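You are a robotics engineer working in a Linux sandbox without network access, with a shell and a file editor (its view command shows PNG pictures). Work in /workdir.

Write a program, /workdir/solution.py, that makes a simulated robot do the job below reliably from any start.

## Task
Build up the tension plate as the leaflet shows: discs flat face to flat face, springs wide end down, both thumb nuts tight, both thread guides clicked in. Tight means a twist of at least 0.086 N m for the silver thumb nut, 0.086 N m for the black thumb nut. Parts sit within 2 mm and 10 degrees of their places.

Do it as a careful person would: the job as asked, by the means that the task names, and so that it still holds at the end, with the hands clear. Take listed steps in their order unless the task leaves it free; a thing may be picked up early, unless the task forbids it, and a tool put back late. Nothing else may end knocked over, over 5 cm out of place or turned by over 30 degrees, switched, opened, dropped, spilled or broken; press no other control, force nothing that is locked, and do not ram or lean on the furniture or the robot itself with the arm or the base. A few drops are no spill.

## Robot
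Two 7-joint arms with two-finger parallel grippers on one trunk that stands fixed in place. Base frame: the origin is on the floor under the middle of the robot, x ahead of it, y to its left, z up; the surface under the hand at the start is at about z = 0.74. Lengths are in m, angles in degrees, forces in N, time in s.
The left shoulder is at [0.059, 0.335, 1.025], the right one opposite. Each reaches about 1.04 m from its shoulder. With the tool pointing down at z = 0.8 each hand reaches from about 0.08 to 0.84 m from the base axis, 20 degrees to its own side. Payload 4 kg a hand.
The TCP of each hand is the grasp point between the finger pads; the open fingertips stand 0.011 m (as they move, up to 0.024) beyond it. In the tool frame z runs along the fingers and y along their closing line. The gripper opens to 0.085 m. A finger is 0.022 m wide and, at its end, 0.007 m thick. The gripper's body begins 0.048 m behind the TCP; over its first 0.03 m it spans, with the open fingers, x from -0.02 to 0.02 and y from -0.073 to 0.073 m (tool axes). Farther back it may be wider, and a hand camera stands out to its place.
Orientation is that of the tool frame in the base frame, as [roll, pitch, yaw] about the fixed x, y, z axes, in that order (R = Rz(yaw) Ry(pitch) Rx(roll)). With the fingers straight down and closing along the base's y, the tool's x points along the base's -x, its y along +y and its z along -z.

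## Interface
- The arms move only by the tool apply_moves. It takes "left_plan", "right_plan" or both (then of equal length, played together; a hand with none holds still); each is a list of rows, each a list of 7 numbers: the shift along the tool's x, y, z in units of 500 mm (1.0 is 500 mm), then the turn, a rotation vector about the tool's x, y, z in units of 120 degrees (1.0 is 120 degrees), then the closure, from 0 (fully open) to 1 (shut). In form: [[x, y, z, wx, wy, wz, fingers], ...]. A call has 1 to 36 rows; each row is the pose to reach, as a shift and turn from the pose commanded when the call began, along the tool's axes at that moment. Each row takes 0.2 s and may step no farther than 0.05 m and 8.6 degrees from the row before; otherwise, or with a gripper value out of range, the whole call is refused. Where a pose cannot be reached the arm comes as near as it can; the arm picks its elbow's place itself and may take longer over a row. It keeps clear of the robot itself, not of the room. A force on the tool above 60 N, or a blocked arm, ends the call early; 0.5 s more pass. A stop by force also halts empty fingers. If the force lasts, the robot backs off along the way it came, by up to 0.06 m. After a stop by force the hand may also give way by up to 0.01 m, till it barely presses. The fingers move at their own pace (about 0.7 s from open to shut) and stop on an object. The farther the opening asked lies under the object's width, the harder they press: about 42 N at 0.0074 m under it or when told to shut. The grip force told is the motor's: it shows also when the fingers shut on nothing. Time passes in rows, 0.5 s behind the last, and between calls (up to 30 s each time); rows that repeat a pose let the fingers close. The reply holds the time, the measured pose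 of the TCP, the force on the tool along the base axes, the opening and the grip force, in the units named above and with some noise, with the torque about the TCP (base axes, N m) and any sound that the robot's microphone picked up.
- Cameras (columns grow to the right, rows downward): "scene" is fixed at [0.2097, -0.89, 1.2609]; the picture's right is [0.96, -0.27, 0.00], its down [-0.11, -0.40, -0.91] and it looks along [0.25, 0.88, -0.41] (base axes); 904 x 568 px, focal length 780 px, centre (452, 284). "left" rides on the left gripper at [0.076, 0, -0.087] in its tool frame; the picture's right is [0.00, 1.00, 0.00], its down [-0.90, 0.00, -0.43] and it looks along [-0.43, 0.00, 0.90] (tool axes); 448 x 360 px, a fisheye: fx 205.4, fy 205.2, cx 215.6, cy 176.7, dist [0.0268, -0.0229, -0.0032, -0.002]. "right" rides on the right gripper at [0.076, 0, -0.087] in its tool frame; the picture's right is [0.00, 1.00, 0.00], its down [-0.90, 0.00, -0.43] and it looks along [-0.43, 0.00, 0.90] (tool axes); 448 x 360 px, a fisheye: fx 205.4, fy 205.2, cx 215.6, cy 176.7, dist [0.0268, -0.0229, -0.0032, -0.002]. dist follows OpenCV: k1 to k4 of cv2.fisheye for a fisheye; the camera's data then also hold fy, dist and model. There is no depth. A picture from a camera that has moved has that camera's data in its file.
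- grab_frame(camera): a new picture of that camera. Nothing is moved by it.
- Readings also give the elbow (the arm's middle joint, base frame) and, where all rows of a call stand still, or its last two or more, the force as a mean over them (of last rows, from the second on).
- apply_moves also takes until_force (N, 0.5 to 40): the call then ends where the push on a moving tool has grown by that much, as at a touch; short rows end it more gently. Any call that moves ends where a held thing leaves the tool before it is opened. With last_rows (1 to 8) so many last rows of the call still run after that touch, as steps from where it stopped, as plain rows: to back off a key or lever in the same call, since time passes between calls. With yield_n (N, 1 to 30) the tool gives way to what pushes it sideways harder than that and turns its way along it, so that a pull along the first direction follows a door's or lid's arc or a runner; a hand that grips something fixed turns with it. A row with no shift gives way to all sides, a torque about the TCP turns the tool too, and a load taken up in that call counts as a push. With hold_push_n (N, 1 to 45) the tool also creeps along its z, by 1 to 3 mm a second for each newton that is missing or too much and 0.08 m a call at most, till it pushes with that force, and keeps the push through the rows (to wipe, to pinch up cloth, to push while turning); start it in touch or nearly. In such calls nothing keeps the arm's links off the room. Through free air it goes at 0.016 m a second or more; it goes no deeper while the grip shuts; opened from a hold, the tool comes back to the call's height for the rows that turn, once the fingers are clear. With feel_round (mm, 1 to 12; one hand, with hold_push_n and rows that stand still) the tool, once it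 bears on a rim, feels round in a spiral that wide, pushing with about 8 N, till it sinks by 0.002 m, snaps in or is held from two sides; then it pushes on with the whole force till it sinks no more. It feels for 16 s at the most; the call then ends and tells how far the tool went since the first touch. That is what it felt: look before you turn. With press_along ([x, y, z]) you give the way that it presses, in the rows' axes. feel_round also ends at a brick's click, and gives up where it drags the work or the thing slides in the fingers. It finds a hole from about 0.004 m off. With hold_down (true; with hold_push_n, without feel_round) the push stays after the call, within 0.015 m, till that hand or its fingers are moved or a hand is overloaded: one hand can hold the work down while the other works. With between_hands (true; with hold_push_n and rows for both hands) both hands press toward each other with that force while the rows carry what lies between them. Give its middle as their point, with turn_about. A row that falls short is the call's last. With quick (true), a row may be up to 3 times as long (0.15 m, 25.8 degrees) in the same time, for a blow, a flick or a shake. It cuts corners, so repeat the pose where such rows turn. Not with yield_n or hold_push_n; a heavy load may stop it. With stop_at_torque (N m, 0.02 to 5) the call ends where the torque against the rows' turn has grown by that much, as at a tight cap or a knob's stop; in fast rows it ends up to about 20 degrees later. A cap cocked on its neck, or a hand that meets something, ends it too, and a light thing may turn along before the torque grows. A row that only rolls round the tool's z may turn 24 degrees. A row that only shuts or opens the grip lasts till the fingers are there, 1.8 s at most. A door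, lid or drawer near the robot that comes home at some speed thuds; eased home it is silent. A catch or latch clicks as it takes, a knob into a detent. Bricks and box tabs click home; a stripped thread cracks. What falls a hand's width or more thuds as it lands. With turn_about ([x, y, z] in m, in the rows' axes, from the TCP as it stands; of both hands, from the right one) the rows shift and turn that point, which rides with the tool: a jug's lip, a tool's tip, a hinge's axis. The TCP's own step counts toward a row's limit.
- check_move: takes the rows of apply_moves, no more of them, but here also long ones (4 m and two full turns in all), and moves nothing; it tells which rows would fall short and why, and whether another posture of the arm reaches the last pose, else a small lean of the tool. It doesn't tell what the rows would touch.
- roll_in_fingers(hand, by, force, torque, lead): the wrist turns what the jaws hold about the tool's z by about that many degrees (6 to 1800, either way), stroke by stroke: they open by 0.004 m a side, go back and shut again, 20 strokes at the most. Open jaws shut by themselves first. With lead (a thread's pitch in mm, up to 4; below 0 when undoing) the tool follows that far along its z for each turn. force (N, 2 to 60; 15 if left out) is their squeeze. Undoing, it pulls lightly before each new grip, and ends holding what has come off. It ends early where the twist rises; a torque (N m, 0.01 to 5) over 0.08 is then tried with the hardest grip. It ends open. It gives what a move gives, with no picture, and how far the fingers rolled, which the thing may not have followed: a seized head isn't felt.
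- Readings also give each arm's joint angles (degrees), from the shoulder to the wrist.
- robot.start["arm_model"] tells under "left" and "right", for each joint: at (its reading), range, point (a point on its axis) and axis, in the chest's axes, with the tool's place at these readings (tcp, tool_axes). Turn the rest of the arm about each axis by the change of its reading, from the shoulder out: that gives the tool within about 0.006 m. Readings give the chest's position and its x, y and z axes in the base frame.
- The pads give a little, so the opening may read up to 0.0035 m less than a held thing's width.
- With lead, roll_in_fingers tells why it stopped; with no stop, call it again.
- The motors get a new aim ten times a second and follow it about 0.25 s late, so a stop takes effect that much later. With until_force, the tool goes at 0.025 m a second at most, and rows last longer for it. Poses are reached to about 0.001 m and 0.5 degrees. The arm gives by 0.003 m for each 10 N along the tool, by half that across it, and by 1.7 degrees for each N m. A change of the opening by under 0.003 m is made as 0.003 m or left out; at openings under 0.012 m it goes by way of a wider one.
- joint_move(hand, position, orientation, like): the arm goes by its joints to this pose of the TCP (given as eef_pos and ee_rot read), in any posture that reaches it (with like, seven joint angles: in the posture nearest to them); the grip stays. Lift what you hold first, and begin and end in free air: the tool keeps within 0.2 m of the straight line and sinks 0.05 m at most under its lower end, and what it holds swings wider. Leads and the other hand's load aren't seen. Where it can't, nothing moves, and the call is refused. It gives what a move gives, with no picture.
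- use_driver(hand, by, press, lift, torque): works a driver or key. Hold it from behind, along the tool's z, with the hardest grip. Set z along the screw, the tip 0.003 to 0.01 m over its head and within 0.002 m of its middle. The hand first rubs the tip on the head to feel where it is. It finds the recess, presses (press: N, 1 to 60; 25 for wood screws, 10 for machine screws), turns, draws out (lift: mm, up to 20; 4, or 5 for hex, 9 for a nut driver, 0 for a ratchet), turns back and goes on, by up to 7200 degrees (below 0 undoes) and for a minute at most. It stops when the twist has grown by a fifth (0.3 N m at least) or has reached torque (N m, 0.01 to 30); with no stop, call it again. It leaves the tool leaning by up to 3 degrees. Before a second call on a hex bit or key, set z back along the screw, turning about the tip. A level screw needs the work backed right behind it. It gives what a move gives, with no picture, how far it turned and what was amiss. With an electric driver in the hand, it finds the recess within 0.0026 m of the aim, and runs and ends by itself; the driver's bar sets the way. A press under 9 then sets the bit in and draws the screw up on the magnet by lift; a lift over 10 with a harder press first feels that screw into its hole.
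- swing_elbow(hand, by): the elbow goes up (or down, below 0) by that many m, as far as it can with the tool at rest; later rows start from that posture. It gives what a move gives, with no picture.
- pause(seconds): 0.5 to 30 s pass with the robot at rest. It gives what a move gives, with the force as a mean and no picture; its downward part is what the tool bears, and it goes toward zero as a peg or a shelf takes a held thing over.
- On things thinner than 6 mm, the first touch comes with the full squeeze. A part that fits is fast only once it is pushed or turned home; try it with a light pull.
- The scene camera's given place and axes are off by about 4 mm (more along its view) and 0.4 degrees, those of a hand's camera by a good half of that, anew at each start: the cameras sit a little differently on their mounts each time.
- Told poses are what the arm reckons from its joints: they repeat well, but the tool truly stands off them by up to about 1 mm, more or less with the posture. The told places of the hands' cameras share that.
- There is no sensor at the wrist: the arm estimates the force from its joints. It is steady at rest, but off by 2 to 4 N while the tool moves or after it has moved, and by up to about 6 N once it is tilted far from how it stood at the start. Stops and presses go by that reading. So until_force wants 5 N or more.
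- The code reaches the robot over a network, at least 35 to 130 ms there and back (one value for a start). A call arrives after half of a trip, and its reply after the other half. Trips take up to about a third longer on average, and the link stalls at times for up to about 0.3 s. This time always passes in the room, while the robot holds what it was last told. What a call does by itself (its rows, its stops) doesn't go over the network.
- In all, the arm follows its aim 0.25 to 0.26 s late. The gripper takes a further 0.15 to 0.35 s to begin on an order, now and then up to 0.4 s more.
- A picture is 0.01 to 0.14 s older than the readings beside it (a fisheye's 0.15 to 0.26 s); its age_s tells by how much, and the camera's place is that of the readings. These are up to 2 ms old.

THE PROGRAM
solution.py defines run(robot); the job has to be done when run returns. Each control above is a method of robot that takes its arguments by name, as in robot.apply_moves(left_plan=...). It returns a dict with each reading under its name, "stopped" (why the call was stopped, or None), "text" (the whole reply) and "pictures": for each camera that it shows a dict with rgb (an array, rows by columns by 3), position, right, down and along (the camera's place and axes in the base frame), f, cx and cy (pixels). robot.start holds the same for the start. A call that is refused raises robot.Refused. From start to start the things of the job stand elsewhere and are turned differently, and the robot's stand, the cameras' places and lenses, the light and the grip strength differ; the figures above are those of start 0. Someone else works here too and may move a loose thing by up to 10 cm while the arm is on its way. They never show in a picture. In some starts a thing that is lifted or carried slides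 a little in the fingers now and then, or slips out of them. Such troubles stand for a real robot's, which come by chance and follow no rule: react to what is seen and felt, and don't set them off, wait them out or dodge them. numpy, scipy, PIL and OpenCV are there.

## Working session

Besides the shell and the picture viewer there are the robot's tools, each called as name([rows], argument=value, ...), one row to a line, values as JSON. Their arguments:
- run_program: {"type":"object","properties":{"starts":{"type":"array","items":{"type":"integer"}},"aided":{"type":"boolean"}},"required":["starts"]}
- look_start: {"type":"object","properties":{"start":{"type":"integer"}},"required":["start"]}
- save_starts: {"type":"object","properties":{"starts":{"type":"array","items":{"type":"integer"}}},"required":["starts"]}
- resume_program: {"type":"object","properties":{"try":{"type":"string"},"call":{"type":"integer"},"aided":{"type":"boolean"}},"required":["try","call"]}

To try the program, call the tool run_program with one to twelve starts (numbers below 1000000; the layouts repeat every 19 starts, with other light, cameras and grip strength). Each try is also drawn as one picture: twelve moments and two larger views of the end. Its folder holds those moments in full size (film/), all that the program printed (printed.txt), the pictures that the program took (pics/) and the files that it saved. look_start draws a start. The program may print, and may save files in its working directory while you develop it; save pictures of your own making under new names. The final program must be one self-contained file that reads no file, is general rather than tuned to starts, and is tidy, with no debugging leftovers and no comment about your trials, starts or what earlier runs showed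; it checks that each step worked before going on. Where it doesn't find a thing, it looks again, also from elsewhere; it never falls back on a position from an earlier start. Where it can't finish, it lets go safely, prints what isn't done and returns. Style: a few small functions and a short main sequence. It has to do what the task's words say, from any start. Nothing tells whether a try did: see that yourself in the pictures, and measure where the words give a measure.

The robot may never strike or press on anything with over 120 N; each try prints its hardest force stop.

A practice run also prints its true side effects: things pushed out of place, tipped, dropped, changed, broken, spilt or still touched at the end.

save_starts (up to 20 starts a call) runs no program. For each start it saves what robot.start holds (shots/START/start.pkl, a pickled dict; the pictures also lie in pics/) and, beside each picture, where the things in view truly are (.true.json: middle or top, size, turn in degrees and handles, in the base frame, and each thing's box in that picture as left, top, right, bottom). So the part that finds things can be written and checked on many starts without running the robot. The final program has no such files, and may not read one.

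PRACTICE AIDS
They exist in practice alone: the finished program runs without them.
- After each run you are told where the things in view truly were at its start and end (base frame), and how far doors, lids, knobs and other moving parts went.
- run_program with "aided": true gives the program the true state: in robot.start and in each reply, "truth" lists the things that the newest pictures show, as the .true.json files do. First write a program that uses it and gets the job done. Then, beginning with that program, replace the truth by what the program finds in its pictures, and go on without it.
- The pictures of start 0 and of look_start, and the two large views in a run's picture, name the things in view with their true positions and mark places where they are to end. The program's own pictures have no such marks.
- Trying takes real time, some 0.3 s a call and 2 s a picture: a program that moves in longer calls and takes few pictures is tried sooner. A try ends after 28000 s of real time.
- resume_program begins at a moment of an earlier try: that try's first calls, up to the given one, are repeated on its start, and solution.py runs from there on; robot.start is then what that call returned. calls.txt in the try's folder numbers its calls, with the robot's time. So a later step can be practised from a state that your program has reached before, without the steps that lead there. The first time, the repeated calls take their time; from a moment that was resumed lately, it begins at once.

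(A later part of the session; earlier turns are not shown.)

resume_program(try="010_start1", call=208)

```text
start 1: the program ran to its end; ended at 953 s after 41 calls; force stops 0; side effects: none; picture: runs/011_start1/film.png
truly, at the start (base frame, m): white felt washer middle [0.405, 0.416, 0.762], turned 101.0 degrees; small tension disc middle [0.416, 0.361, 0.759], turned 101.0 degrees; small tension disc middle [0.426, 0.306, 0.762], turned 101.0 degrees; small spring seat middle [0.436, 0.251, 0.762], turned 101.0 degrees; small beehive spring middle [0.33, 0.265, 0.747], turned -5.0 degrees; blue spacer barrel middle [0.384, 0.065, 0.745], turned 41.0 degrees; red felt washer middle [0.42, -0.11, 0.762], turned 92.0 degrees; large tension disc middle [0.422, -0.166, 0.759], turned 92.0 degrees; large tension disc middle [0.424, -0.222, 0.762], turned 92.0 degrees; large spring seat middle [0.426, -0.278, 0.762], turned 92.0 degrees; large beehive spring middle [0.599, -0.317, 0.749], turned -44.0 degrees; silver thumb nut middle [0.323, 0.054, 0.748], turned 60.0 degrees; thread guide middle [0.361, 0.132, 0.747], turned 104.0 degrees; black thumb nut middle [0.355, -0.211, 0.748], turned 108.0 degrees; thread guide middle [0.319, -0.069, 0.747], turned 7.0 degrees; leaflet middle [0.62, 0.048, 0.887], turned -86.0 degrees
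truly, at the end (base frame, m): small tension disc middle [0.48, 0.083, 0.778], turned 98.0 degrees; small tension disc middle [0.479, 0.083, 0.783], turned 99.0 degrees; small spring seat middle [0.48, 0.082, 0.785], turned 106.0 degrees; small beehive spring middle [0.479, 0.083, 0.794], turned -5.0 degrees; blue spacer barrel middle [0.48, 0.018, 0.779], turned 40.0 degrees; red felt washer middle [0.48, 0.017, 0.786], turned 90.0 degrees; large tension disc middle [0.48, 0.017, 0.788], turned 90.0 degrees; large tension disc middle [0.48, 0.017, 0.793], turned 90.0 degrees; large spring seat middle [0.48, 0.017, 0.795], turned 93.0 degrees; large beehive spring middle [0.48, 0.017, 0.806], turned -44.0 degrees; silver thumb nut middle [0.48, 0.083, 0.809], turned -2.0 degrees; thread guide middle [0.307, 0.149, 0.747], turned -154.0 degrees; black thumb nut middle [0.48, 0.017, 0.823], turned 144.0 degrees; thread guide middle [0.48, -0.032, 0.779], turned -90.0 degrees; peg board middle [0.452, -0.193, 0.752], turned -88.0 degrees; peg board middle [0.449, 0.339, 0.752], turned -79.0 degrees
```

```bash
cd /workdir && d=$(ls -d runs/*_start1* | tail -1); grep -E "^(\{|T|roll)|roll_|heard" $d/log.txt | cut -c1-900
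```

```text
{'stopped': None, 'text': 'every row is in reach', 'every row is in reach': '', 'pictures': {}}
{'stopped': None, 'text': 'right hand would fall short: row 3 (row 3: joint 6, 7 at its end (1 is at the shoulder); short by 0.887 m and 95.0 degrees; no clear posture reaches the last pose from here)', 'right hand would fall short': 'row 3 (row 3: joint 6, 7 at its end (1 is at the shoulder); short by 0.887 m and 95.0 degrees; no clear posture reaches the last pose from here)', 'pictures': {}}
{'stopped': None, 'text': 'right hand would fall short: row 3 (row 3: joint 7 at its end (1 is at the shoulder); short by 0.0 m and 38.0 degrees; another posture of the arm reaches the last pose)', 'right hand would fall short': 'row 3 (row 3: joint 7 at its end (1 is at the shoulder); short by 0.0 m and 38.0 degrees; another posture of the arm reaches the last pose)', 'pictures': {}}
T0 [-0.01, -0.08, 0.02]
T 0 [-179.9, -0.2, -90.4] [-0.03, -0.01, 0.0]
T 1 [179.9, 0.4, -91.4] [0.02, 0.01, 0.04]
T 2 [-180.0, -0.1, -92.1] [0.02, -0.08, 0.01]
T 3 [-179.9, -0.1, -92.8] [0.15, 0.01, 0.02]
T 4 [180.0, 0.2, -93.5] [0.13, -0.16, -0.03]
T 5 [-179.9, 0.1, -94.0] [0.11, 0.01, -0.02]
#15 t=742.1 roll_ l n=0 {'by': 180, 'torque': 0.12, 'lead': 1} [0.4801, 0.0828, 0.8298] [180.0, 0.2, -95.1] F [-0.3, -0.5, -1.5] w 0.032 0.1 j [23, 39, -12, 95, 11, 47, 55] fingers rolled: 2.0 | strokes: 2 | stopped: the twist at the wrist rose to the torque asked for
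roll 0.12 [0.08, 0.04, 0.01]
#16 t=757.1 roll_ l n=0 {'by': 180, 'torque': 0.2, 'lead': 1} [0.48, 0.0823, 0.8299] [-179.8, 0.2, -93.3] F [0.9, 0.0, -1.4] w 0.032 0.1 j [22, 39, -13, 95, 12, 47, 53] fingers rolled: 46.0 | strokes: 2 | stopped: the twist at the wrist rose to the torque asked for
roll 0.2 [0.04, 0.24, -0.04]
#17 t=769.0 roll_ l n=0 {'by': 180, 'torque': 0.3, 'lead': 1} [0.4799, 0.0822, 0.83] [-179.9, 0.2, -105.3] F [-0.4, 0.3, -0.8] w 0.0299 0.0 j [20, 40, -16, 95, 14, 48, 62] fingers rolled: 2.0 | strokes: 2 | stopped: the twist at the wrist rose to the torque asked for
roll 0.3 [0.1, 0.09, -0.01]
#18 t=789.5 roll_ l n=0 {'by': 180, 'torque': 0.45, 'lead': 1} [0.4797, 0.0826, 0.8303] [-179.8, 0.2, -105.4] F [0.8, -0.2, -0.9] w 0.0304 0.0 j [18, 40, -19, 95, 17, 48, 61] fingers rolled: 180.0 | strokes: 3
roll 0.45 [0.01, 0.25, -0.04]
#19 t=808.7 roll_ l n=0 {'by': 180, 'torque': 0.7, 'lead': 1} [0.4794, 0.0838, 0.8311] [-179.7, 0.2, -105.7] F [-0.3, -0.3, -1.9] w 0.0317 0.0 j [17, 40, -21, 95, 18, 48, 60] fingers rolled: 180.0 | strokes: 3
roll 0.7 [0.15, 0.0, 0.04]
#20 t=827.3 roll_ l n=0 {'by': 180, 'torque': 1.0, 'lead': 1} [0.4797, 0.0838, 0.8313] [-179.8, 0.3, -105.5] F [-0.7, -0.2, -1.9] w 0.0317 0.1 j [16, 40, -22, 95, 20, 48, 58] fingers rolled: 180.0 | strokes: 3
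roll 1.0 [0.05, -0.05, -0.04]
T0 [0.36, -0.22, -0.22]
T 0 [179.9, -0.1, 89.5] [0.3, -0.23, -0.14]
T 1 [-179.8, -0.4, 88.4] [0.4, -0.28, -0.1]
T 2 [-179.8, 0.0, 87.9] [0.26, -0.02, -0.13]
T 3 [-179.9, 0.0, 87.3] [0.41, 0.06, -0.04]
T 4 [180.0, 0.0, 86.4] [0.22, -0.03, -0.09]
T 5 [180.0, -0.1, 85.9] [0.26, 0.15, -0.06]
#34 t=863.7 roll_ r n=0 {'by': 180, 'torque': 0.12, 'lead': 1} [0.4802, 0.0169, 0.8429] [180.0, 0.0, 84.0] F [0.8, -0.9, 1.1] w 0.0387 0.0 j [37, 43, -3, 82, 3, 55, 42] fingers rolled: 2.0 | strokes: 2 | stopped: the twist at the wrist rose to the torque asked for
roll 0.12 [0.22, 0.09, -0.07]
#35 t=875.9 roll_ r n=0 {'by': 180, 'torque': 0.2, 'lead': 1} [0.4802, 0.017, 0.8431] [-179.9, 0.0, 77.8] F [-0.6, -1.7, 0.0] w 0.0387 0.1 j [38, 43, -2, 82, 2, 55, 37] fingers rolled: 2.0 | strokes: 2 | stopped: the twist at the wrist rose to the torque asked for
roll 0.2 [0.44, -0.05, -0.06]
#36 t=888.0 roll_ r n=0 {'by': 180, 'torque': 0.3, 'lead': 1} [0.4802, 0.0171, 0.8431] [-179.9, 0.0, 66.6] F [-1.3, 0.5, -1.8] w 0.0387 0.0 j [40, 43, 0, 82, 0, 55, 28] fingers rolled: 2.0 | strokes: 2 | stopped: the twist at the wrist rose to the torque asked for
roll 0.3 [0.08, -0.18, -0.1]
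#37 t=900.9 roll_ r n=0 {'by': 180, 'torque': 0.45, 'lead': 1} [0.4804, 0.0171, 0.8432] [-180.0, -0.1, 42.8] F [0.2, -1.4, 0.3] w 0.0387 0.0 j [43, 43, 6, 82, -5, 55, 7] fingers rolled: 17.0 | strokes: 2 | stopped: the twist at the wrist rose to the torque asked for
roll 0.45 [0.41, 0.06, -0.19]
#38 t=910.8 roll_ r n=0 {'by': 180, 'torque': 0.7, 'lead': 1} [0.4802, 0.017, 0.8434] [-180.0, 0.2, -137.3] F [0.5, -0.2, 0.0] w 0.0387 0.0 j [62, 48, 42, 83, -34, 62, -151] fingers rolled: 180.0 | strokes: 2
roll 0.7 [0.13, -0.02, 0.03]
#39 t=936.1 roll_ r n=0 {'by': 180, 'torque': 1.0, 'lead': 1} [0.4804, 0.0172, 0.8441] [-179.9, 0.3, -136.7] F [-0.6, -1.0, -0.3] w 0.04 0.1 j [61, 47, 40, 83, -33, 61, -151] fingers rolled: 180.0 | strokes: 3
roll 1.0 [0.21, -0.11, -0.07]
```

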